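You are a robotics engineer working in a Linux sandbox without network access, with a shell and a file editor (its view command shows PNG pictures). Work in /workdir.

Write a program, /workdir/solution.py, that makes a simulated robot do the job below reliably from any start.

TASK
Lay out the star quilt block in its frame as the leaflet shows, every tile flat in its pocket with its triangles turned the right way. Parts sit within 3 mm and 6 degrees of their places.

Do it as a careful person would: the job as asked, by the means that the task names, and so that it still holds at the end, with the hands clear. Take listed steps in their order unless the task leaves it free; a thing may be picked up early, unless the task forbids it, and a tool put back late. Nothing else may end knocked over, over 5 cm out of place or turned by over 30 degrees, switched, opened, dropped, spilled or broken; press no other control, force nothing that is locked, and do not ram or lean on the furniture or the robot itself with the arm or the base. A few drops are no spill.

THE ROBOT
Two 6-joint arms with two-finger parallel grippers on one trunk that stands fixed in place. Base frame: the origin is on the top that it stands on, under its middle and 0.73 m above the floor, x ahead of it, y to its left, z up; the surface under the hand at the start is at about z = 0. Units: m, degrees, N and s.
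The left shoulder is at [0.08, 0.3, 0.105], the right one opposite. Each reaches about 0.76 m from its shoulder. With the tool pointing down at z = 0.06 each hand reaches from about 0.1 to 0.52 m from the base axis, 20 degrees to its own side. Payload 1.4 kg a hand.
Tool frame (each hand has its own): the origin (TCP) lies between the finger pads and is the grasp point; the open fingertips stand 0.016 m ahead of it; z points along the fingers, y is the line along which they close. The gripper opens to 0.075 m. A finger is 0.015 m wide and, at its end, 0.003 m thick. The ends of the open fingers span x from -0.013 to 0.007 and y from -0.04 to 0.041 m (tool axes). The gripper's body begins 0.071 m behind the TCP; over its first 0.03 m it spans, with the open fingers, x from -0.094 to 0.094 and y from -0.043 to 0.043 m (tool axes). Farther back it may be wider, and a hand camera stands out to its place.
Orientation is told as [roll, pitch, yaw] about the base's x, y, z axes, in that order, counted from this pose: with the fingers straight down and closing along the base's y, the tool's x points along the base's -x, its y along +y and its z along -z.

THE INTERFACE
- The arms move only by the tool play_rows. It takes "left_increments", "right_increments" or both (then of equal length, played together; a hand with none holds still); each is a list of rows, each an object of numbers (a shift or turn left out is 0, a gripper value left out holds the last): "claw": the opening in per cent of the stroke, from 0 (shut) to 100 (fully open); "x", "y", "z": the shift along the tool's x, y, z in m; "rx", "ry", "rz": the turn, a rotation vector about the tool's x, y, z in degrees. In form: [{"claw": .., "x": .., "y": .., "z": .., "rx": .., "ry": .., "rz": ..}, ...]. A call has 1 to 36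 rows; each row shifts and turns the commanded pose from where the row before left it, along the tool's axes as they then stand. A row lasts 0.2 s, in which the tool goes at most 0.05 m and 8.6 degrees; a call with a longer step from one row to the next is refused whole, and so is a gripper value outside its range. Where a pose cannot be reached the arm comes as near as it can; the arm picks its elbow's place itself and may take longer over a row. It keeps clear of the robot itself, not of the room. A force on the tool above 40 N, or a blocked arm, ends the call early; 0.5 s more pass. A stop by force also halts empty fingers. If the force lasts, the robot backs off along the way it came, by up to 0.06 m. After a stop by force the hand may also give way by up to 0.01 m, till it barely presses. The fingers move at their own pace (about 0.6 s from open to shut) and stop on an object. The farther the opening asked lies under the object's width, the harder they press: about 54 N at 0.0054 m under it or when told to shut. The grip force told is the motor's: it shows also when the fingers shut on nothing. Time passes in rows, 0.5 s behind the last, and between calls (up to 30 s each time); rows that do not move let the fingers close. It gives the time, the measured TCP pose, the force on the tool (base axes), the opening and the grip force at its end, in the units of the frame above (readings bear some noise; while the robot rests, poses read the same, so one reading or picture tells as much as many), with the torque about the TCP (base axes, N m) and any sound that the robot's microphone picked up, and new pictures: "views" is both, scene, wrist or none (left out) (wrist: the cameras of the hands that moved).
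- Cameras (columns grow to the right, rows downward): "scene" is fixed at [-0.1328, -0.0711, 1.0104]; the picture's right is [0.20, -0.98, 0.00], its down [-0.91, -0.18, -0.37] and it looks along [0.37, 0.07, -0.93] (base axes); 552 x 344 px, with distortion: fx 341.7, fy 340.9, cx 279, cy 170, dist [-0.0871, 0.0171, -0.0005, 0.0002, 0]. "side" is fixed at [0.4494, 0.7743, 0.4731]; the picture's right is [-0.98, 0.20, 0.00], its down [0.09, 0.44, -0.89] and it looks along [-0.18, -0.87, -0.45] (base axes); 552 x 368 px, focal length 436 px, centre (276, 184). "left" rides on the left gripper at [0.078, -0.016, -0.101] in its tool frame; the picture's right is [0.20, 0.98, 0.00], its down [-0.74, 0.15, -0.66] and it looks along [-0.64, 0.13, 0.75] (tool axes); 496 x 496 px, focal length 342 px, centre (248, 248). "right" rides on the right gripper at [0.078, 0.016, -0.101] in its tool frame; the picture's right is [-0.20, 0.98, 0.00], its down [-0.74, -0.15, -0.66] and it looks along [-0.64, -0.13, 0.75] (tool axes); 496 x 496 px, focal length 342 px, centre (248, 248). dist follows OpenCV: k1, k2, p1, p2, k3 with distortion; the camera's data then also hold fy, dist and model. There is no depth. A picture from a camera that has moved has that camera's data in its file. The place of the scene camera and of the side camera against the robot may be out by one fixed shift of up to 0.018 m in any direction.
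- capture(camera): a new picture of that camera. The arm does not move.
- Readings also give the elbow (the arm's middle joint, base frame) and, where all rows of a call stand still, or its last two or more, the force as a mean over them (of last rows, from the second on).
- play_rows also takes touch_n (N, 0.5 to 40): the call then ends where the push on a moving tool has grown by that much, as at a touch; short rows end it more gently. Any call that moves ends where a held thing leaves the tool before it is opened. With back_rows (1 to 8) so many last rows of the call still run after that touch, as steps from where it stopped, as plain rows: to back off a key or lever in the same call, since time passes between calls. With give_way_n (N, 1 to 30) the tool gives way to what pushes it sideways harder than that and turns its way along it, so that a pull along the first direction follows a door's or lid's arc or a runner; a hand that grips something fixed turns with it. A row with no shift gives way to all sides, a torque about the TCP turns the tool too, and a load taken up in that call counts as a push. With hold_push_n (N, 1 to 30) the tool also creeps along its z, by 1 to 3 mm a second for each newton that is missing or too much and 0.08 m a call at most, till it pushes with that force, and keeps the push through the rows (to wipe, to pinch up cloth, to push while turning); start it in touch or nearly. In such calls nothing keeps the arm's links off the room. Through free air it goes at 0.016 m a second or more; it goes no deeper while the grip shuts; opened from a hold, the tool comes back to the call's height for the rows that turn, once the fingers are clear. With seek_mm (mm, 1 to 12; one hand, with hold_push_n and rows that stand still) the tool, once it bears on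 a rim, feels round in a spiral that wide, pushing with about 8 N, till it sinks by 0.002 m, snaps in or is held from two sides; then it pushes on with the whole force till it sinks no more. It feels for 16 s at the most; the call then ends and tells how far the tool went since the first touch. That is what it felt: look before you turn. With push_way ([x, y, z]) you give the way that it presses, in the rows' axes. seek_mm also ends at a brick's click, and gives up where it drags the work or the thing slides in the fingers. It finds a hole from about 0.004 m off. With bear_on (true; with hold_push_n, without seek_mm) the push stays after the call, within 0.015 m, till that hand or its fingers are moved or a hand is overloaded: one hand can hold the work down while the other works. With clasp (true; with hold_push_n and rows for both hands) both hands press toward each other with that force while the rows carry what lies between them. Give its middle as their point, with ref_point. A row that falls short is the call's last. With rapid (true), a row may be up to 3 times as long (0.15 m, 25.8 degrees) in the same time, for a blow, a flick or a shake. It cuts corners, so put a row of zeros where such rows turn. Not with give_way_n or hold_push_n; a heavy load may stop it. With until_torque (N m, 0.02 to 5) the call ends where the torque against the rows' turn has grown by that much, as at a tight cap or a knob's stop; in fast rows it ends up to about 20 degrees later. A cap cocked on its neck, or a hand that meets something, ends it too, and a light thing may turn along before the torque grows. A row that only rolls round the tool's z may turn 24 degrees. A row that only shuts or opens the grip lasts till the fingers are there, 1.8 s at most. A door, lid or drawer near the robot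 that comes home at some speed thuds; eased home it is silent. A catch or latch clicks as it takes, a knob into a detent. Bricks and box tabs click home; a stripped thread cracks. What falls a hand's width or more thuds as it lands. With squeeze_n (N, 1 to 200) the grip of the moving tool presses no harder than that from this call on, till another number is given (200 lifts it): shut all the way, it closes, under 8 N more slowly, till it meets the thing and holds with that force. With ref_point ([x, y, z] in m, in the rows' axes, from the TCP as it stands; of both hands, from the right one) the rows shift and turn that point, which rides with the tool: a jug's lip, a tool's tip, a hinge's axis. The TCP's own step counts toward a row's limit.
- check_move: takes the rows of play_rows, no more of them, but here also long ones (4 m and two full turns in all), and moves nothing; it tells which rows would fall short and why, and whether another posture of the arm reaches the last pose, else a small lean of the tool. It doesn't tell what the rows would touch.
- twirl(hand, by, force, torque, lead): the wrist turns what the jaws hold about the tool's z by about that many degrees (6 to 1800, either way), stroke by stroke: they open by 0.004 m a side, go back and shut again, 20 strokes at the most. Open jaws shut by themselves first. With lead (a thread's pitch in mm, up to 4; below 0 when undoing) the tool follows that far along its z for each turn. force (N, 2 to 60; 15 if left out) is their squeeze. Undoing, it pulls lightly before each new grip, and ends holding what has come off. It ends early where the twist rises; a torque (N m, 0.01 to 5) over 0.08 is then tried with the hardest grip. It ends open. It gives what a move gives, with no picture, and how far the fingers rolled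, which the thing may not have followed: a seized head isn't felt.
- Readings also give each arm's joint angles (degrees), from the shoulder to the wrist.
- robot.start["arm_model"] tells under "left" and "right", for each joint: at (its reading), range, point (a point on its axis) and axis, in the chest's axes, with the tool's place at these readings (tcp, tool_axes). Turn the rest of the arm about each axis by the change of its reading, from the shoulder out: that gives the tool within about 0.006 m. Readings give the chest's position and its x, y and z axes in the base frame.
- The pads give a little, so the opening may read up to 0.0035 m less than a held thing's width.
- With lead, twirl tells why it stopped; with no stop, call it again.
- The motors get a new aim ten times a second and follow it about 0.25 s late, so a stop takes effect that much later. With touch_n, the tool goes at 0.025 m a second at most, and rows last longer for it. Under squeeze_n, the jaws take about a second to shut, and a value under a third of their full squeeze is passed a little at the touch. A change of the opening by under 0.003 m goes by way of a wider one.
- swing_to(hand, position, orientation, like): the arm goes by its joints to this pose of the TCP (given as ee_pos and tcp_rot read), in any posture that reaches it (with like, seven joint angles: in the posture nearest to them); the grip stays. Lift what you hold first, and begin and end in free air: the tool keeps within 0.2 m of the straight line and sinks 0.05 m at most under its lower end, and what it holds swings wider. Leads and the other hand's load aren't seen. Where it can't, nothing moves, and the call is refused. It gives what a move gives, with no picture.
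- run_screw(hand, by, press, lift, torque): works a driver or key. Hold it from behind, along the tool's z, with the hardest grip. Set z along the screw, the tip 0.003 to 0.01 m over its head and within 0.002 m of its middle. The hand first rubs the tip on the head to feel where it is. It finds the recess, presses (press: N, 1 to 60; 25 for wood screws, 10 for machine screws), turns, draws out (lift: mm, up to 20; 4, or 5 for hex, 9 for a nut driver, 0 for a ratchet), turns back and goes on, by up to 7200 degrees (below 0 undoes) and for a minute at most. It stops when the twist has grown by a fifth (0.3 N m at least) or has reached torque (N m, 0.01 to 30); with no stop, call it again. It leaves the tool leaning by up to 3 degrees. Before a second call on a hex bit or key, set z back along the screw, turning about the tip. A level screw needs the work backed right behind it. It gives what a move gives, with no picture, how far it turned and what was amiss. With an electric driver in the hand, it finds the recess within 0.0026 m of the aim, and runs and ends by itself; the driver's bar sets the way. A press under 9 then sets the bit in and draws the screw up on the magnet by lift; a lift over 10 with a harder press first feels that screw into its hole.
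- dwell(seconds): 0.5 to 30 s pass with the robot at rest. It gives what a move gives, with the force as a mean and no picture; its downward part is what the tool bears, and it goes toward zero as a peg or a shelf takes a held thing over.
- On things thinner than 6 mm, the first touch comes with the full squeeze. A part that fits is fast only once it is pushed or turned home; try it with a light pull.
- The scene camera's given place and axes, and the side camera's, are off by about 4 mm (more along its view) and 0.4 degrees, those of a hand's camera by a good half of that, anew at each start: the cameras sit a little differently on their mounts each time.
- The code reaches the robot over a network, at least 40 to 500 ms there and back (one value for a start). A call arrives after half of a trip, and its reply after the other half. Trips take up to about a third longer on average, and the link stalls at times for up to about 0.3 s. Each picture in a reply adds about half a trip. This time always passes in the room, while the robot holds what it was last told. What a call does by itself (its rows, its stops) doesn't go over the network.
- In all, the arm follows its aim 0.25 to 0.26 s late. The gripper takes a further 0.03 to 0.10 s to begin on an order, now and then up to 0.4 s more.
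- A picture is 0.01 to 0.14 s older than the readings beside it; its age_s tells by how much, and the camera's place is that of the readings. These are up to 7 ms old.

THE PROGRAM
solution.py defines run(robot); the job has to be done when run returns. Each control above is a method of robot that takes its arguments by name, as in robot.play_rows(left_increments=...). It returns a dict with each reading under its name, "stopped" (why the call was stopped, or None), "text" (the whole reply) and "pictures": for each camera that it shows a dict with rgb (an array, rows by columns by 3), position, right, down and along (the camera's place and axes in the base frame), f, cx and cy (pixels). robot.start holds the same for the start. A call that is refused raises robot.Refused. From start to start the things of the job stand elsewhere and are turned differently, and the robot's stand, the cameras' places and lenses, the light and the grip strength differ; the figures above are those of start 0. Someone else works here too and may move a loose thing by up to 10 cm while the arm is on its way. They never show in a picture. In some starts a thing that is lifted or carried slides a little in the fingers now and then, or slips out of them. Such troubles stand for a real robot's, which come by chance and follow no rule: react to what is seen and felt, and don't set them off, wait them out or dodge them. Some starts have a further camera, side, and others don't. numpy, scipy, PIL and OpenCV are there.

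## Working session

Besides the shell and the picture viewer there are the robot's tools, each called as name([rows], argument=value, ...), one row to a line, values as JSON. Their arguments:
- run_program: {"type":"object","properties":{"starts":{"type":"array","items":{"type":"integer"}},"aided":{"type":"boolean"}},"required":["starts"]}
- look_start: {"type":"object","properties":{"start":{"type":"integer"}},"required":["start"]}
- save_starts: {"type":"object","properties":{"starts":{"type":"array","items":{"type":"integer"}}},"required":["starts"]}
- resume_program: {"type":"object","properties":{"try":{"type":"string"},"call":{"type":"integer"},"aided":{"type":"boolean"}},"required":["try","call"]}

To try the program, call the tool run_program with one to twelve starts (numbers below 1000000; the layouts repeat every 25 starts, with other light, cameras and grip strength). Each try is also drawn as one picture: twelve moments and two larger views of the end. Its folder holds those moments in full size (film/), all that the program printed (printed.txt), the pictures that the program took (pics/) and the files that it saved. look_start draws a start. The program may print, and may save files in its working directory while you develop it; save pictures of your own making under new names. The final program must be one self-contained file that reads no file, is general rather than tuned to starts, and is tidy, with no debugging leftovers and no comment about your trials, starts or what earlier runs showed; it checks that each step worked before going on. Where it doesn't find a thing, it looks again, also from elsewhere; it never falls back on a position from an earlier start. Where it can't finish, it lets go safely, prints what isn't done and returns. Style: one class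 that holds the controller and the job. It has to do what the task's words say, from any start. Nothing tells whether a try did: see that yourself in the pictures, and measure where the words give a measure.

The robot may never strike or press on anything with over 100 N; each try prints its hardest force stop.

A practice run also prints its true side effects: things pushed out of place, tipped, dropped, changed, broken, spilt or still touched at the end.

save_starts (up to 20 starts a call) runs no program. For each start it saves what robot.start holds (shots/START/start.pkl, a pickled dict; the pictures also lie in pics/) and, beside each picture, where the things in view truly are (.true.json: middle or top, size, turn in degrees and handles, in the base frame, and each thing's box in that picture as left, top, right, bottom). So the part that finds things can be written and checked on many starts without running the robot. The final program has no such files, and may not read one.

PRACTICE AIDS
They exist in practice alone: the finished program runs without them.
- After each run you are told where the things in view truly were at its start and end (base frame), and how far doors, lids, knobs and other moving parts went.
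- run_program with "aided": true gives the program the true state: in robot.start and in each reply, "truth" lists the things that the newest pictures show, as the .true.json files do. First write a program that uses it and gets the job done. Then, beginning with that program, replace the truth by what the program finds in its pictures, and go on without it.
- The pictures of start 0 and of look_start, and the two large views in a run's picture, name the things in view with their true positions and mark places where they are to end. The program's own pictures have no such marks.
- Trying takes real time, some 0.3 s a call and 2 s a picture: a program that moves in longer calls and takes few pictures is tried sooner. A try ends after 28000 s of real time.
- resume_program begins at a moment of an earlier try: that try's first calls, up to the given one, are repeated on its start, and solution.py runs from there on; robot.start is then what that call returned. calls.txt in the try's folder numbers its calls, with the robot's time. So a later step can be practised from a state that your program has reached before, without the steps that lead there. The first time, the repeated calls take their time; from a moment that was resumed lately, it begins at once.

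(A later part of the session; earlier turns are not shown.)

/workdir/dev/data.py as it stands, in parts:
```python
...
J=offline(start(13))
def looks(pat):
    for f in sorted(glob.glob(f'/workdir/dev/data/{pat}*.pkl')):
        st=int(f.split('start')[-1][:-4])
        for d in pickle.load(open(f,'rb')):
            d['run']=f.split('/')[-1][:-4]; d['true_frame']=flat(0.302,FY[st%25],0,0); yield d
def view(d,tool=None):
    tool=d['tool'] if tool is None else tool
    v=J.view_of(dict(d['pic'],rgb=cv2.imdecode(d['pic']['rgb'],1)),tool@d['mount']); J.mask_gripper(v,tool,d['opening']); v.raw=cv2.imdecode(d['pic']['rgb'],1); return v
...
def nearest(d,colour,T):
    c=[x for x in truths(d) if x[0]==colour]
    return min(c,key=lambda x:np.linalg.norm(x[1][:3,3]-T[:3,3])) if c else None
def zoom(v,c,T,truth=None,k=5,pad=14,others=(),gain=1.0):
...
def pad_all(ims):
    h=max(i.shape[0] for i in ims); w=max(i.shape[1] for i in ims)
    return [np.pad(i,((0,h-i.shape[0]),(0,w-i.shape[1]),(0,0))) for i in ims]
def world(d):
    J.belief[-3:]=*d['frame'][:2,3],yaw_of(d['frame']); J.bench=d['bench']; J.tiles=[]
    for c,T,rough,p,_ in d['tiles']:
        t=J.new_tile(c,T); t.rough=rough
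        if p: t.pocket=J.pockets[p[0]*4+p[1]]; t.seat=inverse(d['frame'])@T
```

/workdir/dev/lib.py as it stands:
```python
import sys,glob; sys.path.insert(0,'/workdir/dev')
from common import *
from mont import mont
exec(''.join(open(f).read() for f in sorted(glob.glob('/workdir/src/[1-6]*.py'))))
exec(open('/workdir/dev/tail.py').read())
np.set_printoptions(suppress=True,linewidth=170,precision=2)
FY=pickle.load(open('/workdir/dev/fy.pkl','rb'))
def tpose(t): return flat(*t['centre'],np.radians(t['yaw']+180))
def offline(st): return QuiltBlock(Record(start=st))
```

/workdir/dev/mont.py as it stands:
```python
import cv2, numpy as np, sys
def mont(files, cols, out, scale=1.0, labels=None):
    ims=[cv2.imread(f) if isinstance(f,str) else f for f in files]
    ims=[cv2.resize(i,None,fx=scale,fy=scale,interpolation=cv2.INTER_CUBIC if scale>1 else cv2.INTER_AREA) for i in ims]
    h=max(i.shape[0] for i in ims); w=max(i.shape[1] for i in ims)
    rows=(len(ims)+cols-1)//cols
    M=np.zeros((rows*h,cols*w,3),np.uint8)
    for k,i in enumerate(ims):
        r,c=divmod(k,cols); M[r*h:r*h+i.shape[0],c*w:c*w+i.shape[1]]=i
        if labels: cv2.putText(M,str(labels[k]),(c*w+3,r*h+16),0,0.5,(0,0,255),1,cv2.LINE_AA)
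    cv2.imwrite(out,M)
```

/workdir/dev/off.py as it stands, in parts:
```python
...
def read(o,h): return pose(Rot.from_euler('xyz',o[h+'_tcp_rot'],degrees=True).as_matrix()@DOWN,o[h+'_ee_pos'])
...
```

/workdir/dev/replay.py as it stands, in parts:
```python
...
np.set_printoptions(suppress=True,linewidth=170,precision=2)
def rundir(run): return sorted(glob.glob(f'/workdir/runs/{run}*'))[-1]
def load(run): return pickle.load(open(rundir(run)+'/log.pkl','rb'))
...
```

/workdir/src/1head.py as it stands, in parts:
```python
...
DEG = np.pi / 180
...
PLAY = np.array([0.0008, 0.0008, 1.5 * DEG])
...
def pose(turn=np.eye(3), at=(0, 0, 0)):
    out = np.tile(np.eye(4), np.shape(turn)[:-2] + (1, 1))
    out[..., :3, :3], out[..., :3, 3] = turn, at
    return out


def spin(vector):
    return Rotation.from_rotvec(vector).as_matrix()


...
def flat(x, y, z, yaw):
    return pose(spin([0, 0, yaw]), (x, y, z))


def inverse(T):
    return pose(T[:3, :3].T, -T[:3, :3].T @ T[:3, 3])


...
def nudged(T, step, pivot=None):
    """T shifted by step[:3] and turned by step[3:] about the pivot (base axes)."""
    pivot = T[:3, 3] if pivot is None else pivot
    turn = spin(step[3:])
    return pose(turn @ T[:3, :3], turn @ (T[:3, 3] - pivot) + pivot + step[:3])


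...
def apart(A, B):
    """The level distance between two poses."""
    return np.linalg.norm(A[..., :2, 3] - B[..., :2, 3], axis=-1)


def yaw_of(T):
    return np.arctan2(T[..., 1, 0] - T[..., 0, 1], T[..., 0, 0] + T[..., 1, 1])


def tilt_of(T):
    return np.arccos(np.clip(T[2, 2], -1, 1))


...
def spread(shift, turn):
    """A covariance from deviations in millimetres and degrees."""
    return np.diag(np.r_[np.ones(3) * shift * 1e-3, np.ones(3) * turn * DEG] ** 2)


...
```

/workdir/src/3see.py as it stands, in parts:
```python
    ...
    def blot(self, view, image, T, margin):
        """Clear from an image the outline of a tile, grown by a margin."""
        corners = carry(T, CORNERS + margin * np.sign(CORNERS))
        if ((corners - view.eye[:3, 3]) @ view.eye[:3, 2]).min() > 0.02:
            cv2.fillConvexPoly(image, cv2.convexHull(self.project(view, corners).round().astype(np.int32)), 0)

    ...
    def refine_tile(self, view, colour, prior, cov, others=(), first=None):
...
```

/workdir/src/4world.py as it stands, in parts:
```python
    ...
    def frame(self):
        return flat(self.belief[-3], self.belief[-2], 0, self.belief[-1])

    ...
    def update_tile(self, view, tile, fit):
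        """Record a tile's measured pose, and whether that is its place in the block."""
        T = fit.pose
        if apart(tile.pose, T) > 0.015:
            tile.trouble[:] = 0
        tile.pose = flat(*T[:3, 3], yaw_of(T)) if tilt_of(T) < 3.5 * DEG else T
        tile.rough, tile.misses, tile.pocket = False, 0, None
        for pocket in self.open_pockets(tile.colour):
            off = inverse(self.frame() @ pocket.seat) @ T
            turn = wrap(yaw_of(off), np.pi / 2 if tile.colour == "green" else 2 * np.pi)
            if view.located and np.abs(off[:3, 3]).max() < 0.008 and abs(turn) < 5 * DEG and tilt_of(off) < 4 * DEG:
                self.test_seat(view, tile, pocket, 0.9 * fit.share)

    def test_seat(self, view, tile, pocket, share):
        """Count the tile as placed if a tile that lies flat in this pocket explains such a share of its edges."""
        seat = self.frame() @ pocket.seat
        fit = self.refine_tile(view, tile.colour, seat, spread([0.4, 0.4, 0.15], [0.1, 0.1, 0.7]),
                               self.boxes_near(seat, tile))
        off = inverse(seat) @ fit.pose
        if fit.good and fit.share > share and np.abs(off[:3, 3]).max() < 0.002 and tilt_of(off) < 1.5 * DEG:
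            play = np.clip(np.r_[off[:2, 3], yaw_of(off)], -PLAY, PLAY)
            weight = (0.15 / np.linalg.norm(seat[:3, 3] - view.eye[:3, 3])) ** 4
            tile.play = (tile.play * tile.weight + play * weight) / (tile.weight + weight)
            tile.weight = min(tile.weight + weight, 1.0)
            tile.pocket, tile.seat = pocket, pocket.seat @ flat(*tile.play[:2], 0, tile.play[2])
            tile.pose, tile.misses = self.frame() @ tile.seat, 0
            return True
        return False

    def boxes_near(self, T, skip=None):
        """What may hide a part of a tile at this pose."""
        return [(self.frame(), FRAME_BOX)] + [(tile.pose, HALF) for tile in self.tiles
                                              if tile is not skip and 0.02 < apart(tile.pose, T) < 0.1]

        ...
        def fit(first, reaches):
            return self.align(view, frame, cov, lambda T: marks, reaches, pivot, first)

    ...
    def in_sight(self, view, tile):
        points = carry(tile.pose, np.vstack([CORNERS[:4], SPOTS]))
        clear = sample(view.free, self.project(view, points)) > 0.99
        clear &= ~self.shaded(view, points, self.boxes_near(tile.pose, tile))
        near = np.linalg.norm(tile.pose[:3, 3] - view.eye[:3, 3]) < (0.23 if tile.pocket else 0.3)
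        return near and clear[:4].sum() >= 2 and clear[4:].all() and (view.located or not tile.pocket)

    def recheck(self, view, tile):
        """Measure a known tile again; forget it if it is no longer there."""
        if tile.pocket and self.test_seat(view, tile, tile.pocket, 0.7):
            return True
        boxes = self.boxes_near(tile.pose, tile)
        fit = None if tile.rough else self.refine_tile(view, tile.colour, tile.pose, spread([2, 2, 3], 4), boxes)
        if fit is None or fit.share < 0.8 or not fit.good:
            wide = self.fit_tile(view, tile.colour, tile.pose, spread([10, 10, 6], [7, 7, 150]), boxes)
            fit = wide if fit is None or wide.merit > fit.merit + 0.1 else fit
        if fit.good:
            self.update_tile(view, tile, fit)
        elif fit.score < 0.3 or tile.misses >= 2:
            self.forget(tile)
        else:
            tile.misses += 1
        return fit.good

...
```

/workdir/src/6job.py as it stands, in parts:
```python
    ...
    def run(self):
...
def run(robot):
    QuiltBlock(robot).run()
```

```bash
cd /workdir; cat > dev/brief.py <<'E'
"""brief.py RUN: only the unusual events of each try of a run."""
import sys,glob,re
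for f in sorted(glob.glob(f'/workdir/runs/{sys.argv[1]}*/notes.txt')):
    lines=open(f).read().split('\n'); print('==',f.split('/')[-2],'looks',sum(' look ' in l for l in lines),'calls',lines[-2].split()[0])
    block=[];out=[]
    def flush():
        if not block: return
        t=' '.join(block); low=sum(' lower ' in l for l in block); looks=sum(' look ' in l for l in block)
        tags=[k for k in('pick False','insert False','STOPPED','SHORT','UNKNOWN','held False','Traceback') if k in t]
        if low>1: tags.append('lower x%d'%low)
        if looks>9: tags.append('looks %d'%looks)
        if 'insert' not in t and 'pick True' in t: tags.append('staged')
        if tags or 'None' in block[0] or 'FRAME' in block[0]: print(re.sub(r' cpu.*','',block[0])[:130],tags)
    for l in lines:
        if ' PLAN ' in l or ' FRAME ' in l: flush(); block=[l]
        elif block: block.append(l)
    flush()
E
python dev/brief.py 010; ls -la --time-style=full-iso runs/010_*/notes.txt
```

```text
== 010_start0 looks 136 calls 672
26 FRAME (300.3 -1.6 0.0 y-0.5 t0.0) fix [ -3.  -10.7  -0. ] [4, 8, 4] []
53 PLAN blue right (139.2 -162.9 18.9 y39.4 t0.1) rough grasp 0 (0, 0, 0) -> (2, 1) ['pick False']
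158 PLAN blue left (273.2 23.8 28.4 y-0.4 t0.0)  grasp 3 (0, 0, 0) -> (2, 1) ['pick False']
189 PLAN gold right (217.7 -244.8 20.4 y3.2 t0.0)  grasp 0 (0, 0, 0) -> (2, 3) ['lower x2']
275 PLAN gold left (295.6 148.1 20.2 y89.5 t0.0)  grasp 3 (-10, 0, 0) -> (0, 1) ['insert False']
311 PLAN blue left (336.5 15.1 19.0 y0.0 t0.0) rough grasp 0 (0, 0, 0) -> (1, 1) ['pick False']
400 PLAN gold right (143.5 -296.0 16.2 y-55.6 t11.5)  grasp 1 (0, 0, 0) -> (1, 3) ['pick False']
406 PLAN gold right (143.5 -296.0 16.2 y-55.6 t11.5)  grasp 0 (0, 0, 0) -> (1, 3) ['pick False']
410 PLAN gold right (143.5 -296.0 16.2 y-55.6 t11.5)  grasp 1 (-10, 0, 0) -> (1, 3) ['pick False']
414 PLAN gold right (143.5 -296.0 16.2 y-55.6 t11.5)  grasp 0 (-10, 0, 0) -> (1, 3) ['pick False']
418 PLAN gold right (143.5 -296.0 16.2 y-55.6 t11.5)  grasp 1 (10, 0, 0) -> (1, 3) ['pick False']
422 PLAN gold right (143.5 -296.0 16.2 y-55.6 t11.5)  grasp 0 (10, 0, 0) -> (1, 3) ['pick False']
426 PLAN gold right (143.5 -296.0 16.2 y-55.6 t11.5)  grasp 1 (-20, 0, 0) -> (1, 3) ['pick False']
430 PLAN gold right (143.5 -296.0 16.2 y-55.6 t11.5)  grasp 0 (-20, 0, 0) -> (1, 3) ['pick False']
434 PLAN gold right (143.5 -296.0 16.2 y-55.6 t11.5)  grasp 2 (0, 0, 0) -> (218.9 -165.9 21.0 y-90.5 t0.0) ['pick False']
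438 PLAN gold right (143.5 -296.0 16.2 y-55.6 t11.5)  grasp 1 (20, 0, 0) -> (218.9 -165.9 21.0 y-0.5 t0.0) ['pick False']
442 PLAN gold right (143.5 -296.0 16.2 y-55.6 t11.5)  grasp 0 (20, 0, 0) -> (218.9 -165.9 21.0 y-0.5 t0.0) ['pick False']
446 PLAN gold right (143.5 -296.0 16.2 y-55.6 t11.5)  grasp 2 (-10, 0, 0) -> (218.9 -165.9 21.0 y-90.5 t0.0) ['pick False']
450 PLAN gold right (143.5 -296.0 16.2 y-55.6 t11.5)  grasp 1 (15, 0.011, 0) -> (218.9 -165.9 21.0 y-0.5 t0.0) ['pick False']
454 PLAN gold right (143.5 -296.0 16.2 y-55.6 t11.5)  grasp 0 (15, 0.011, 0) -> (218.9 -165.9 21.0 y-0.5 t0.0) ['pick False']
458 PLAN gold right (143.5 -296.0 16.2 y-55.6 t11.5)  grasp 2 (20, 0, 0) -> (218.9 -165.9 21.0 y-90.5 t0.0) ['pick False']
462 PLAN gold right (143.5 -296.0 16.2 y-55.6 t11.5)  grasp 1 (25, 0.011, 0) -> (218.5 -205.9 21.0 y-0.5 t0.0) ['pick False']
466 PLAN gold right (143.5 -296.0 16.2 y-55.6 t11.5)  grasp 0 (25, 0.011, 0) -> (258.9 -166.2 21.0 y-90.5 t0.0) ['staged']
536 PLAN green left (220.9 315.5 20.4 y2.1 t0.0)  grasp 0 (0, 0, 0) -> (0, 0) ['pick False', 'SHORT']
544 PLAN green left (221.1 316.4 19.8 y2.3 t0.0)  grasp 0 (-10, 0, 0) -> (0, 0) ['pick False']
574 PLAN green left (221.1 316.4 19.8 y2.3 t0.0)  grasp 1 (0, 0, 0) -> (0, 0) ['lower x2']
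607 PLAN green left (469.7 238.7 19.0 y13.4 t0.1) rough grasp 1 (20, 0, 0) -> (3, 3) ['pick False']
610 PLAN green left (474.7 241.2 7.4 y2.5 t0.0)  grasp 1 (20, 0, 0) -> (3, 3) ['lower x2', 'looks 15']
== 010_start1 looks 122 calls 524
26 FRAME (306.4 -202.7 0.0 y-0.5 t0.0) fix [ 6.1 -7.8 -0. ] [4, 8, 4] []
56 PLAN blue right (259.6 -453.9 19.0 y67.1 t0.0) rough grasp 0 (0, 0, 0) -> (2, 1) ['pick False']
88 PLAN blue right (180.4 -360.3 19.9 y3.3 t0.0)  grasp 0 (0, 0, 0) -> (2, 2) ['pick False']
93 PLAN blue right (180.4 -360.3 19.9 y3.3 t0.0)  grasp 0 (-10, 0, 0) -> (2, 2) ['pick False']
98 PLAN blue right (180.4 -360.3 19.9 y3.3 t0.0)  grasp 0 (10, 0, 0) -> (2, 2) ['insert False']
129 PLAN blue right (279.4 -229.2 29.5 y90.2 t0.0)  grasp 2 (0, 0, 0) -> (2, 2) ['pick False']
163 PLAN blue right (280.3 -229.0 29.0 y89.9 t0.0)  grasp 3 (0, 0, 0) -> (2, 2) ['pick False']
189 PLAN gold right (307.7 -36.2 22.0 y91.3 t0.0)  grasp 3 (0, 0, 0) -> (1, 3) ['insert False']
212 PLAN gold right (333.5 -282.1 28.0 y-0.0 t0.0)  grasp 1 (0, 0, 0) -> (1, 3) ['pick False']
315 PLAN gold right (158.1 -575.3 19.0 y-87.1 t0.0) rough grasp 1 (0, 0, 0) -> (3, 1) ['pick False']
353 PLAN gold right (260.6 137.2 18.9 y139.6 t0.0) rough grasp 3 (-20, 0, 0) -> (0, 1) ['pick False']
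359 PLAN gold right (260.6 137.2 18.9 y139.6 t0.0) rough grasp 2 (10, 0, 0) -> (0, 1) ['insert False']
390 PLAN gold right (386.7 -176.7 29.1 y90.2 t0.0)  grasp 3 (-10, 0, 0) -> (0, 1) ['pick False']
481 PLAN green right (388.3 -370.4 19.6 y86.5 t0.0)  grasp 3 (-10, 0, 0) -> (0, 3) ['insert False']
503 PLAN green right (386.5 -280.4 28.6 y89.7 t0.0)  grasp 3 (-10, 0, 0) -> (0, 3) ['pick False']
== 010_start15 looks 136 calls 722
26 FRAME (298.2 -56.8 0.0 y-0.6 t0.0) fix [ 9.6  4.1 -0. ] [4, 8, 4] []
26 PLAN blue right (319.0 -295.1 19.1 y-87.5 t0.1) rough grasp 1 (0, 0, 0) -> (1, 1) ['lower x2', 'looks 10']
76 PLAN blue right (334.5 -431.0 19.0 y-77.5 t0.0) rough grasp 0 (0, 0, 0) -> (2, 1) ['pick False']
134 PLAN blue right (147.1 -229.6 18.9 y145.1 t0.0) rough grasp 3 (0, 0, 0) -> (1, 2) ['pick False']
144 PLAN blue left (143.8 -225.4 16.8 y149.0 t15.1)  grasp 1 (-20, 0, 0) -> (1, 2) ['pick False']
149 PLAN blue right (143.8 -225.4 16.8 y149.0 t15.1)  grasp 3 (-10, 0, 0) -> (1, 2) ['pick False']
154 PLAN blue right (143.8 -225.4 16.8 y149.0 t15.1)  grasp 3 (10, 0, 0) -> (1, 2) ['pick False']
159 PLAN blue right (143.8 -225.4 16.8 y149.0 t15.1)  grasp 2 (0, 0, 0) -> (1, 2) ['pick False']
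164 PLAN blue right (143.8 -225.4 16.8 y149.0 t15.1)  grasp 2 (-10, 0, 0) -> (1, 2) ['pick False']
169 PLAN blue right (143.8 -225.4 16.8 y149.0 t15.1)  grasp 2 (10, 0, 0) -> (1, 2) ['pick False']
174 PLAN blue right (143.8 -225.4 16.8 y149.0 t15.1)  grasp 3 (-20, 0, 0) -> (1, 2) ['pick False']
179 PLAN blue right (143.8 -225.4 16.8 y149.0 t15.1)  grasp 3 (20, 0, 0) -> (1, 2) ['pick False']
184 PLAN blue right (143.8 -225.4 16.8 y149.0 t15.1)  grasp 2 (-20, 0, 0) -> (1, 2) ['pick False']
189 PLAN blue right (143.8 -225.4 16.8 y149.0 t15.1)  grasp 0 (0, 0, 0) -> (295.7 -301.8 21.0 y-0.6 t0.0) ['pick False']
194 PLAN blue right (143.8 -225.4 16.8 y149.0 t15.1)  grasp 0 (-10, 0, 0) -> (295.7 -301.8 21.0 y-0.6 t0.0) ['pick False']
199 PLAN blue right (143.8 -225.4 16.8 y149.0 t15.1)  grasp 0 (10, 0, 0) -> (216.6 -221.0 21.0 y89.4 t0.0) ['pick False']
204 PLAN blue right (143.8 -225.4 16.8 y149.0 t15.1)  grasp 0 (-20, 0, 0) -> (295.7 -301.8 21.0 y-0.6 t0.0) ['pick False']
209 PLAN blue right (143.8 -225.4 16.8 y149.0 t15.1)  grasp 2 (20, 0, 0) -> (295.7 -301.8 21.0 y89.4 t0.0) ['pick False']
214 PLAN blue right (143.8 -225.4 16.8 y149.0 t15.1)  grasp 0 (20, 0, 0) -> (216.6 -221.0 21.0 y89.4 t0.0) ['pick False']
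219 PLAN blue right (143.8 -225.4 16.8 y149.0 t15.1)  grasp 3 (15, 0.011, 0) -> (216.6 -221.0 21.0 y89.4 t0.0) ['pick False', 'SHORT']
226 PLAN blue right (142.4 -226.8 17.7 y148.6 t15.6)  grasp 2 (15, 0.011, 0) -> (295.7 -301.8 21.0 y89.4 t0.0) ['staged']
388 PLAN gold left (267.3 24.4 27.9 y179.5 t3.8)  grasp 2 (0, 0, 0) -> (2, 0) ['pick False']
423 PLAN blue right (317.9 -29.8 28.8 y-90.9 t0.0)  grasp 2 (0, 0, 0) -> (1, 1) ['pick False']
428 PLAN gold right (217.7 -340.9 19.0 y48.2 t0.0) rough grasp 3 (0, 0, 0) -> (2, 3) ['pick False']
491 PLAN gold right (129.3 -419.9 9.2 y108.0 t0.0)  grasp 2 (-10, 0, 0) -> (0, 2) ['pick False']
497 PLAN gold right (129.3 -419.9 9.2 y108.0 t0.0)  grasp 2 (0, 0, 0) -> (0, 2) ['pick False', 'SHORT']
602 PLAN green left (402.7 211.6 16.9 y54.5 t0.0)  grasp 0 (0, 0, 0) -> (3, 3) ['insert False']
639 PLAN green right (213.0 -131.7 28.5 y178.8 t0.0)  grasp 3 (0, 0, 0) -> (3, 3) ['pick False']
644 PLAN green left (141.7 243.8 19.0 y94.3 t0.1) rough grasp 3 (0, 0, 0) -> (3, 0) ['pick False', 'SHORT']
654 PLAN green left (136.4 249.3 8.2 y99.7 t0.0)  grasp 2 (0, 0, 0) -> (3, 0) ['pick False']
659 PLAN green left (136.4 249.3 8.2 y99.7 t0.0)  grasp 3 (-10, 0, 0) -> (3, 0) ['pick False']
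664 PLAN green left (136.4 249.3 8.2 y99.7 t0.0)  grasp 2 (-10, 0, 0) -> (3, 0) ['pick False']
669 PLAN green left (136.4 249.3 8.2 y99.7 t0.0)  grasp 3 (10, 0, 0) -> (3, 0) ['insert False']
699 PLAN green right (215.5 25.4 30.1 y-2.3 t3.8)  grasp 1 (0, 0, 0) -> (3, 0) ['pick False']
== 010_start3 looks 125 calls 551
26 FRAME (305.9 97.2 0.0 y-0.0 t0.0) fix [-7.3  7.4 -0. ] [4, 8, 4] []
26 PLAN blue left (146.0 -91.9 19.0 y-49.9 t0.0) rough grasp 3 (0, 0, 0) -> (2, 1) ['pick False']
31 PLAN blue left (144.4 -94.2 20.5 y-52.7 t11.7)  grasp 3 (0, 0, 0) -> (2, 1) ['lower x2']
287 PLAN gold left (225.7 271.2 19.1 y86.4 t0.0)  grasp 3 (-10, 0, 0) -> (0, 1) ['pick False']
292 PLAN gold right (152.1 -183.5 19.0 y-56.5 t0.0) rough grasp 1 (0, 0, 0) -> (3, 2) ['pick False']
485 PLAN green left (462.6 361.2 8.3 y4.8 t0.0)  grasp 1 (10, 0, 0) -> (0, 0) ['insert False', 'lower x2']
530 PLAN green left (386.4 177.2 29.0 y179.1 t0.0)  grasp 2 (-10, 0, 0) -> (0, 0) ['pick False']
-rw-r--r-- 1 agent agent 28481 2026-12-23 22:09:48.800425343 +0000 runs/010_start0/notes.txt
-rw-r--r-- 1 agent agent 23150 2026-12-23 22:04:39.882255330 +0000 runs/010_start1/notes.txt
-rw-r--r-- 1 agent agent 28875 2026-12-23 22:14:17.575969249 +0000 runs/010_start15/notes.txt
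-rw-r--r-- 1 agent agent 23714 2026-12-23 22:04:42.013504346 +0000 runs/010_start3/notes.txt
```

```bash
cd /workdir/dev; sed -i "s/def rundir(run): return sorted(glob.glob(f'\/workdir\/runs\/{run}\*'))\[-1\]/def rundir(run): return (glob.glob(f'\/workdir\/runs\/{run}') or sorted(glob.glob(f'\/workdir\/runs\/{run}*'))[-1:])[0]/" replay.py
(python harvest.py 010_start0 010_start1 & python harvest.py 010_start3 010_start15; wait) | grep -v star.block
n=../runs/010_start1/notes.txt; awk '($1>=118&&$1<=135)||($1>=205&&$1<=216)' $n | cut -c1-175; n=../runs/010_start3/notes.txt; awk '($1>=45&&$1<=70)||($1>=500&&$1<=535)' $n | cut -c1-175
```

```text
010_start3 125
010_start15 136
010_start0 136
010_start1 122
121     settle True 5 [-0.4  0.4  0.1  0.  -0.2  0.1]
122   look right loc sup 137/0.89 strain 3 [-0.3 -0.8  0.1 -0.2  0.3 -0.1] meas 0 tiles 15 held True (-25.5 -25.9 40.2 y90.1 t0.2) cpu 0.3
124     lower 2 [-0.6 -0.7 -0.3 -0.2  0.3 -0.4] press [ 1.  -0.7  3.7] [-0.1, -0.2, 3.2]
125   look right loc sup 134/0.94 strain 2 [ 1.   0.7 -0.2  0.1 -0.1  0.1] meas 1 tiles 15 held True (-26.3 -25.9 29.1 y90.3 t1.0) cpu 0.2
129   look right loc sup 158/0.89 strain 1 [-0.7 -0.8  0.4 -0.1  0.1  0.1] meas 2 tiles 16  cpu 0.2
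129  let go (-26.8 -25.5 29.5 y90.6 t0.0) loose known
129  insert False
129 PLAN blue right (279.4 -229.2 29.5 y90.2 t0.0)  grasp 2 (0, 0, 0) -> (2, 2) cpu 0.1
132   look right loc sup 123/0.92 strain 5 [ 0.8  0.8 -1.1 -0.1 -0.1 -0.1] meas 3 tiles 16  cpu 0.2
132  pick False width 0.075
132 PLAN blue right (386.2 9.3 19.0 y119.4 t0.1) rough grasp 3 (-10, 0, 0) -> (1, 2) cpu 0.0
135   look right NOLOC sup 0/0.00 strain 0 [ 0.  0.  0.  0. -0.  0.] meas 1 tiles 16  cpu 0.1
205   look right loc sup 75/0.83 strain 2 [ 0.7  0.5 -0.3  0.  -0.1 -0. ] meas 1 tiles 15 held True (25.5 -79.0 38.3 y-0.3 t0.5) cpu 0.1
207     lower 2 [-0.7  0.6 -0.  -0.2 -0.4  0.2] press [ 0.2 -2.4  1.1] [1.4, 0.4, 2.6]
208   look right loc sup 63/0.89 strain 0 [ 0.1  0.1 -0.   0.  -0.   0. ] meas 1 tiles 15 held True (26.7 -79.6 28.8 y-0.4 t0.6) cpu 0.1
212   look right loc sup 89/0.84 strain 1 [-0.4  0.3  0.2 -0.  -0.   0.1] meas 4 tiles 16  cpu 0.2
212  let go (26.7 -79.8 28.0 y0.2 t0.0) loose known
212  insert False
212 PLAN gold right (333.5 -282.1 28.0 y-0.0 t0.0)  grasp 1 (0, 0, 0) -> (1, 3) cpu 0.1
215   look right loc sup 175/0.89 strain 3 [ 0.3 -0.9  0.1 -0.1  0.1 -0. ] meas 2 tiles 16  cpu 0.1
215  pick False width 0.075
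215 PLAN gold right (306.1 -371.1 20.3 y-179.0 t0.0)  grasp 1 (0, 0, 0) -> (3, 2) cpu 0.1
46   look left loc sup 162/0.93 strain 3 [ 0.3 -0.5  0.5 -0.3  0.1 -0. ] meas 0 tiles 15 held True (-26.7 26.6 68.9 y-0.2 t0.6) cpu 0.1
48     settle True 2 [ 1.3 -0.4 -1.3  0.1 -0.1 -0.1]
49     settle True 1 [-0.  -0.1 -0.5  0.3  0.2 -0.2]
50   look left loc sup 145/0.91 strain 1 [-0.1 -0.4  0.4  0.1 -0.   0. ] meas 0 tiles 15 held True (-26.1 26.6 40.3 y0.3 t0.4) cpu 0.1
51     lower 1 [-0.5 -0.6 -3.9  0.4  0.2 -0.3] press [-0.3 -0.9  7.7] [-0.6, -1.2, 4.8]
52   look left loc sup 136/0.93 strain 3 [-0.4 -0.6 -0.3  0.   0.  -0. ] meas 0 tiles 15 held True (-25.5 26.9 33.0 y0.3 t0.7) cpu 0.1
55     settle True 2 [ 0.2 -0.6 -0.7  0.   0.1  0.1]
56   look left loc sup 147/0.92 strain 3 [-0.5  0.9  0.1  0.2  0.1 -0.1] meas 0 tiles 15 held True (-25.9 26.2 40.8 y-0.2 t0.1) cpu 0.1
58     lower 2 [-0.3  0.9 -0.2  0.4  0.2  0.3] press [-0.9 -1.1  4.3] [2.2, -0.8, 3.3]
59   look left loc sup 138/0.95 strain 1 [ 0.4 -0.5  0.3 -0.2 -0.1 -0. ] meas 0 tiles 15 held True (-26.3 25.6 28.7 y-0.2 t0.5) cpu 0.1
63   look left loc sup 184/0.91 strain 1 [-0.1  0.6 -0.2  0.1  0.2  0. ] meas 1 tiles 16  cpu 0.1
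63  let go (-26.3 25.8 29.0 y-0.4 t0.0) seated known
63  insert True
63 PLAN blue right (291.0 -134.7 19.0 y94.2 t0.1) rough grasp 0 (-10, 0, 0) -> (2, 2) cpu 0.1
68   look right loc sup 245/0.93 strain 4 [-2.3 -1.4 -5.1 -0.5  0.4 -0.2] meas 2 tiles 16  cpu 0.5
70     settle True 2 [ 0.1 -0.7  0.5 -0.2  0.1 -0.1]
502  pick True width 0.0429
505   look left loc sup 108/0.86 strain 13 [-0.6  3.6 -0.8  0.4  0.4  0.3] meas 2 tiles 15 held True (75.8 74.1 66.8 y179.7 t2.6) cpu 0.2
506     settle True 1 [ 1.   1.6 -4.4  0.4  0.5  0.3]
510     settle True 4 [-0.  -0.6  0.9 -0.   0.1  0. ]
511   look left loc sup 66/0.86 strain 8 [-0.6 -1.5  0.1 -0.  -0.  -0.2] meas 2 tiles 15 held True (79.3 80.4 38.8 y-179.9 t0.6) cpu 0.1
516     settle True 5 [ 0.5 -0.1  0.2 -0.1 -0.1  0.1]
517   look left loc sup 67/0.89 strain 1 [ 0.4 -0.3 -0.  -0.  -0.  -0.1] meas 1 tiles 15 held True (77.8 79.2 40.0 y179.9 t0.6) cpu 0.2
518     lower 1 [ 1.1 -0.2 -4.5 -0.2 -0.1  0.1] press [-2.1 -2.4  7.1] [-2.3, 1.5, 1.7]
519   look left loc sup 61/0.86 strain 1 [-0.1 -0.3  0.1  0.   0.  -0. ] meas 2 tiles 15 held True (77.7 78.8 33.2 y179.9 t0.4) cpu 0.1
522     settle True 2 [ 0.1  0.4 -1.2  0.1 -0.1  0.1]
523   look left loc sup 64/0.85 strain 0 [-0.4  0.2 -0.2  0.1  0.1 -0. ] meas 1 tiles 15 held True (79.1 78.3 41.4 y180.0 t0.6) cpu 0.2
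525     lower 2 [ 0.5  0.5 -0.5 -0.2  0.6  0.1] press [-2.8 -3.   6.4] [0.1, -1.2, 2.2]
526   look left loc sup 57/0.83 strain 1 [-0.1 -0.2  0.4  0.   0.  -0. ] meas 2 tiles 15 held True (78.5 78.1 29.0 y-179.9 t0.6) cpu 0.2
530   look left loc sup 102/0.87 strain 1 [-0.8  0.7 -0.1  0.1  0.2  0. ] meas 4 tiles 16  cpu 0.2
530  let go (78.3 78.6 29.0 y180.0 t0.0) loose known
530  insert False
530 PLAN green left (386.4 177.2 29.0 y179.1 t0.0)  grasp 2 (-10, 0, 0) -> (0, 0) cpu 0.0
533   look left loc sup 55/0.77 strain 5 [ 0.2  0.5 -1.4  0.2  0.2  0.4] meas 2 tiles 16  cpu 0.1
533  pick False width 0.0749
```

```bash
cd /workdir/dev; cat > t28.py <<'E'
from data import *
# seat test on every truly seated tile in sight
R=[];ims=[];lab=[]
for d in looks('010'):
    if not d['located']: continue
    world(d); v=view(d)
    if d['grip'] is not None: J.blot(v,v.free,d['tool']@d['grip'],0.0015)
    v.located=True
    for t in J.tiles:
        n=nearest(d,t.colour,t.pose)
        if n is None or abs(n[1][2,3]-0.029)>0.0012 or n[2]>2 or apart(n[1],t.pose)>0.01: continue
        if not J.in_sight(v,t): continue
        p=min(J.pockets,key=lambda p:apart(J.frame()@p.seat,n[1])); seat=J.frame()@p.seat; boxes=J.boxes_near(seat,t)
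        f=J.refine_tile(v,t.colour,seat,spread([0.4,0.4,0.15],[0.1,0.1,0.7]),boxes); off=inverse(seat)@f.pose
        g=J.refine_tile(v,t.colour,f.pose,spread([2,2,3],4),boxes)
        R.append([np.linalg.norm(seat[:3,3]-v.eye[:3,3]),f.share,f.score,f.seen,g.share,f.share/g.share,*np.abs(off[:3,3])*1000,tilt_of(off)/DEG,f.good])
        if not(f.good and f.share>0.9*g.share and np.abs(off[:3,3]).max()<0.002):
            print(d['run'],d['call'],t.colour,np.array(R[-1]))
            if len(ims)<8 and R[-1][0]<0.22: ims.append(zoom(v,t.colour,f.pose,None,k=4,others=boxes)); lab.append(d['call'])
R=np.array(R); print(len(R)); print(np.percentile(R,[0,1,10,50,90,100],axis=0))
mont(pad_all(ims),4,'/workdir/view/a.png',1.0,lab)
E
python t28.py | tail -50
```

```text
010_start15 598 gold [0.11 0.94 0.8  0.54 0.92 1.03 0.67 0.45 0.09 0.01 0.  ]
010_start15 635 gold [0.12 1.   0.82 0.57 0.97 1.03 0.78 1.13 0.12 0.03 0.  ]
010_start15 692 gold [0.18 0.98 0.82 0.55 0.91 1.07 0.54 0.25 0.02 0.03 0.  ]
010_start15 699 gold [0.21 0.87 0.78 0.77 0.99 0.88 0.73 0.23 0.08 0.01 1.  ]
010_start15 699 green [0.18 0.68 0.92 1.   0.87 0.78 0.1  0.5  0.02 0.02 1.  ]
010_start15 707 green [0.2  0.81 0.96 1.   0.93 0.87 0.89 0.37 0.03 0.02 1.  ]
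010_start3 114 blue [0.11 0.74 0.85 0.72 0.95 0.77 0.32 0.43 0.12 0.02 1.  ]
010_start3 141 blue [0.11 0.85 0.84 0.64 0.89 0.96 0.09 0.61 0.17 0.02 0.  ]
010_start3 169 blue [0.18 0.8  0.68 0.59 0.89 0.9  0.1  0.19 0.04 0.02 0.  ]
010_start3 196 blue [0.18 0.9  0.69 0.56 0.95 0.95 0.06 0.19 0.04 0.04 0.  ]
010_start3 198 blue [0.17 0.7  0.68 0.77 0.88 0.8  0.58 0.06 0.05 0.06 1.  ]
010_start3 202 gold [0.17 0.78 0.98 1.   0.94 0.83 0.41 0.46 0.09 0.03 1.  ]
010_start3 215 blue [0.16 0.81 0.87 0.77 0.94 0.86 0.64 0.11 0.03 0.04 1.  ]
010_start3 220 blue [0.12 0.83 0.85 0.65 0.96 0.86 0.2  0.77 0.14 0.04 1.  ]
010_start3 223 blue [0.12 0.85 0.85 0.66 0.98 0.87 0.16 0.8  0.27 0.03 1.  ]
010_start3 226 blue [0.11 0.91 0.81 0.6  0.9  1.02 0.2  0.96 0.3  0.03 0.  ]
010_start3 283 blue [0.17 0.69 0.69 0.77 0.82 0.85 0.46 0.01 0.04 0.05 1.  ]
010_start3 311 gold [0.18 0.76 0.86 0.99 0.91 0.84 0.59 0.79 0.08 0.01 1.  ]
010_start3 319 blue [0.19 0.98 0.79 0.47 1.   0.98 0.46 0.68 0.08 0.03 0.  ]
010_start3 325 blue [0.18 0.96 0.82 0.53 0.98 0.98 0.29 0.58 0.06 0.03 0.  ]
010_start3 346 gold [0.17 0.74 0.97 0.99 0.84 0.88 0.18 0.25 0.04 0.05 1.  ]
010_start3 351 blue [0.12 0.9  0.8  0.56 0.97 0.93 0.38 0.87 0.08 0.01 0.  ]
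010_start3 360 blue [0.12 0.91 0.82 0.56 0.95 0.96 0.24 0.83 0.07 0.01 0.  ]
010_start3 381 gold [0.17 0.65 0.79 0.91 0.85 0.76 0.   0.08 0.06 0.04 1.  ]
010_start3 387 gold [0.15 0.57 0.75 0.96 0.79 0.72 0.4  0.21 0.08 0.02 0.  ]
010_start3 393 blue [0.11 0.76 0.84 0.62 0.9  0.84 0.35 0.31 0.07 0.02 0.  ]
010_start3 393 gold [0.15 0.69 0.74 0.96 0.8  0.86 0.49 0.19 0.04 0.02 1.  ]
010_start3 397 gold [0.14 0.65 0.68 0.89 0.76 0.85 0.05 0.03 0.   0.09 1.  ]
010_start3 420 gold [0.18 0.98 0.82 0.53 1.   0.98 0.31 0.29 0.05 0.02 0.  ]
010_start3 423 gold [0.18 0.93 0.81 0.5  1.   0.93 0.4  0.37 0.07 0.02 0.  ]
010_start3 442 blue [0.17 0.71 0.95 0.96 0.88 0.8  0.51 0.49 0.02 0.03 1.  ]
010_start3 452 gold [0.12 0.95 0.86 0.64 1.   0.95 0.57 0.26 0.06 0.01 0.  ]
010_start3 456 blue [0.17 0.76 0.93 0.89 0.87 0.87 0.37 0.63 0.05 0.01 1.  ]
010_start3 477 gold [0.16 0.62 0.83 0.89 0.83 0.75 0.08 0.25 0.01 0.02 1.  ]
010_start3 477 gold [0.13 0.98 0.81 0.56 0.97 1.01 0.05 0.82 0.09 0.01 0.  ]
010_start3 481 gold [0.15 0.65 0.82 0.9  0.75 0.86 0.1  0.13 0.01 0.02 1.  ]
010_start3 505 gold [0.23 0.88 0.85 1.   0.99 0.89 0.34 0.36 0.04 0.06 1.  ]
010_start3 517 gold [0.17 0.94 0.69 0.54 0.96 0.98 0.42 0.11 0.   0.03 0.  ]
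010_start3 523 gold [0.18 0.98 0.7  0.51 1.   0.98 0.47 0.12 0.02 0.03 0.  ]
010_start3 530 green [0.17 0.63 0.88 1.   0.78 0.81 0.27 0.24 0.02 0.01 1.  ]
010_start3 536 green [0.21 0.72 0.94 0.89 0.87 0.82 0.33 0.48 0.1  0.03 1.  ]
010_start3 539 green [0.21 0.8  0.87 1.   0.93 0.86 0.04 0.01 0.1  0.04 1.  ]
010_start3 542 blue [0.18 0.76 0.86 0.97 0.89 0.85 0.78 0.52 0.   0.05 1.  ]
585
[[0.11 0.56 0.6  0.43 0.69 0.7  0.   0.01 0.   0.   0.  ]
 [0.11 0.64 0.68 0.48 0.75 0.75 0.01 0.01 0.   0.   0.  ]
 [0.14 0.78 0.78 0.66 0.85 0.88 0.06 0.09 0.01 0.01 1.  ]
 [0.18 0.9  0.88 0.94 0.92 0.98 0.34 0.43 0.05 0.03 1.  ]
 [0.21 0.96 0.96 1.   0.98 1.04 0.73 0.82 0.12 0.05 1.  ]
 [0.23 1.   1.   1.   1.   1.17 1.19 1.26 0.3  0.09 1.  ]]
```

View /workdir/view/a.png

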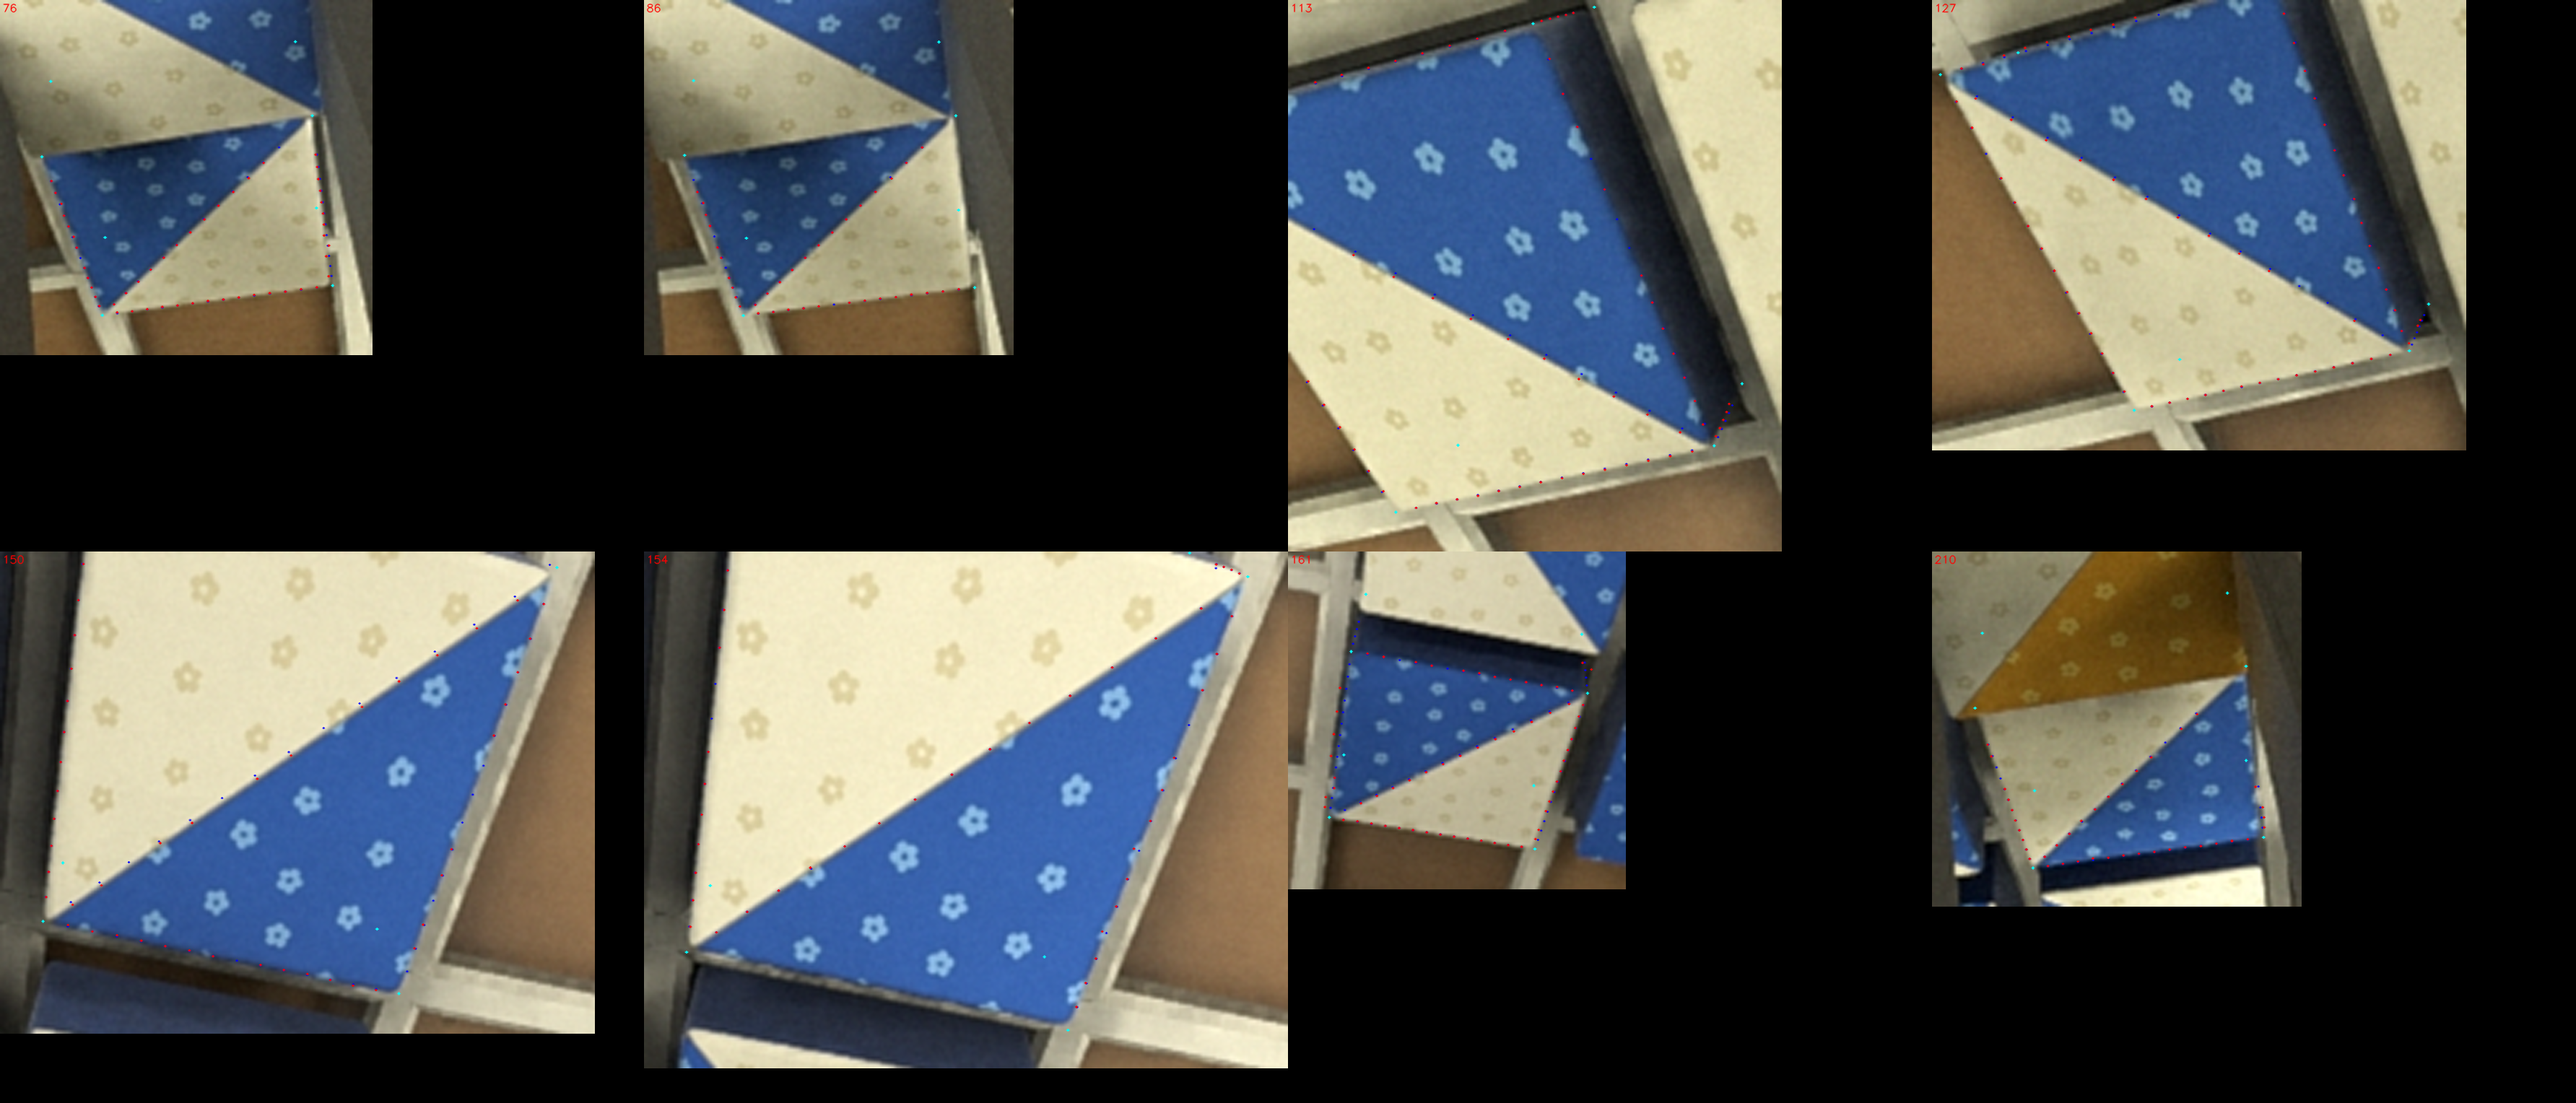

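```bash
cd /workdir; python - <<'E'
s=open('src/4world.py').read()
a=s.index("    def test_seat"); b=s.index("    def boxes_near")
s=s[:a]+'''    def lies_at(self, view, colour, seat, boxes):
        """A tile's small offset from a seat, or None if it does not lie flat there. A picture tells
        distance poorly, so the fit is first slid along the line of sight to the seat's height."""
        snug = self.refine_tile(view, colour, seat, spread([0.4, 0.4, 0.15], [0.1, 0.1, 0.7]), boxes)
        free = self.refine_tile(view, colour, snug.pose, spread([2, 2, 3], 3), boxes)
        sight = free.pose[:3, 3] - view.eye[:3, 3]
        slide = (seat[2, 3] - free.pose[2, 3]) / sight[2]
        off = inverse(seat) @ nudged(free.pose, np.r_[slide * sight, 0, 0, 0])
        flat_in = abs(slide) < 0.025 and tilt_of(off) < 3.3 * DEG and np.abs(off[:2, 3]).max() < 0.002
        if flat_in and snug.score > 0.5 and max(snug.share, free.share) > 0.68:
            off = inverse(seat) @ snug.pose
            return np.clip(np.r_[off[:2, 3], yaw_of(off)], -PLAY, PLAY)
        return None

    def test_seat(self, view, tile, pocket):
        """Count the tile as placed if it lies flat in this pocket, and average its play there."""
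        seat = self.frame() @ pocket.seat
        play = self.lies_at(view, tile.colour, seat, self.boxes_near(seat, tile))
        if play is not None:
            weight = (0.15 / np.linalg.norm(seat[:3, 3] - view.eye[:3, 3])) ** 4
            tile.play = (tile.play * tile.weight + play * weight) / (tile.weight + weight)
            tile.weight = min(tile.weight + weight, 1.0)
            tile.pocket, tile.seat = pocket, pocket.seat @ flat(*tile.play[:2], 0, tile.play[2])
            tile.pose, tile.misses = self.frame() @ tile.seat, 0
        return play is not None

'''+s[b:]
s=s.replace("self.test_seat(view, tile, pocket, 0.9 * fit.share)","self.test_seat(view, tile, pocket)").replace("self.test_seat(view, tile, tile.pocket, 0.7)","self.test_seat(view, tile, tile.pocket)")
s=s.replace("clear[:4].sum() >= 2","clear[:4].sum() >= 3")
open('src/4world.py','w').write(s)
E
cd dev; cat > t28.py <<'E'
from data import *
rng=np.random.default_rng(0); R=[]
for d in looks(sys.argv[1]):
    if not d['located']: continue
    world(d); v=view(d)
    if d['grip'] is not None: J.blot(v,v.free,d['tool']@d['grip'],0.0015)
    v.located=True
    for t in J.tiles:
        n=nearest(d,t.colour,t.pose)
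        if n is None or abs(n[1][2,3]-0.029)>0.0012 or n[2]>2 or apart(n[1],t.pose)>0.01: continue
        if not J.in_sight(v,t): continue
        p=min(J.pockets,key=lambda p:apart(J.frame()@p.seat,n[1])); seat=J.frame()@p.seat; boxes=J.boxes_near(seat,t)
        ok=J.lies_at(v,t.colour,seat,boxes) is not None
        q=flat(0,0,0,rng.integers(4)*np.pi/2); piv=pose(at=(-0.022,0,-0.01))
        cock=q@pose(at=(rng.uniform(0.0012,0.003),0,0))@piv@pose(spin([0,-rng.uniform(7,9)*DEG,0]))@inverse(piv)@inverse(q)
        no=J.lies_at(v,t.colour,seat@inverse(cock),boxes) is not None
        up=q@flat(rng.uniform(0.002,0.006),rng.uniform(0.002,0.006),0.0068,rng.uniform(-4,4)*DEG)@inverse(q)
        no2=J.lies_at(v,t.colour,seat@inverse(up),boxes) is not None
        R.append([np.linalg.norm(seat[:3,3]-v.eye[:3,3]),ok,no,no2,d['grip'] is None])
        if not ok or no or no2: print(d['run'],d['call'],t.colour,np.array(R[-1]))
R=np.array(R); print(len(R),R.mean(0))
E
python t28.py 0 | tail -40
```

```text
009_start13 580 blue [0.15 1.   1.   0.   0.  ]
009_start13 654 blue [0.22 1.   0.   1.   1.  ]
009_start13 795 gold [0.12 0.   0.   0.   0.  ]
009_start13 797 gold [0.11 0.   0.   0.   0.  ]
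009_start13 1250 gold [0.12 1.   0.   1.   0.  ]
009_start13 1418 gold [0.14 1.   1.   0.   0.  ]
009_start13 1464 gold [0.12 1.   0.   1.   0.  ]
009_start13 1521 green [0.18 1.   1.   0.   1.  ]
010_start0 161 blue [0.2 1.  1.  0.  1. ]
010_start0 189 gold [0.18 1.   1.   0.   1.  ]
010_start0 268 blue [0.22 1.   1.   0.   0.  ]
010_start0 368 blue [0.11 1.   1.   0.   0.  ]
010_start0 400 gold [0.2 1.  1.  0.  1. ]
010_start0 508 gold [0.17 1.   1.   0.   1.  ]
010_start0 536 gold [0.2 1.  1.  0.  1. ]
010_start0 536 green [0.17 1.   1.   0.   1.  ]
010_start0 623 gold [0.17 0.   0.   0.   0.  ]
010_start0 656 blue [0.2 1.  1.  0.  1. ]
010_start1 129 blue [0.18 0.   0.   0.   1.  ]
010_start1 152 blue [0.16 1.   0.   1.   0.  ]
010_start1 258 blue [0.11 1.   0.   1.   0.  ]
010_start1 290 blue [0.21 1.   0.   1.   1.  ]
010_start15 382 gold [0.13 0.   0.   0.   0.  ]
010_start15 595 gold [0.12 1.   0.   1.   0.  ]
010_start15 644 green [0.18 1.   1.   0.   1.  ]
010_start15 699 green [0.18 0.   0.   0.   1.  ]
010_start15 719 blue [0.2 1.  1.  0.  1. ]
010_start3 536 green [0.21 1.   0.   1.   1.  ]
752 [0.18 0.99 0.02 0.01 0.53]
```

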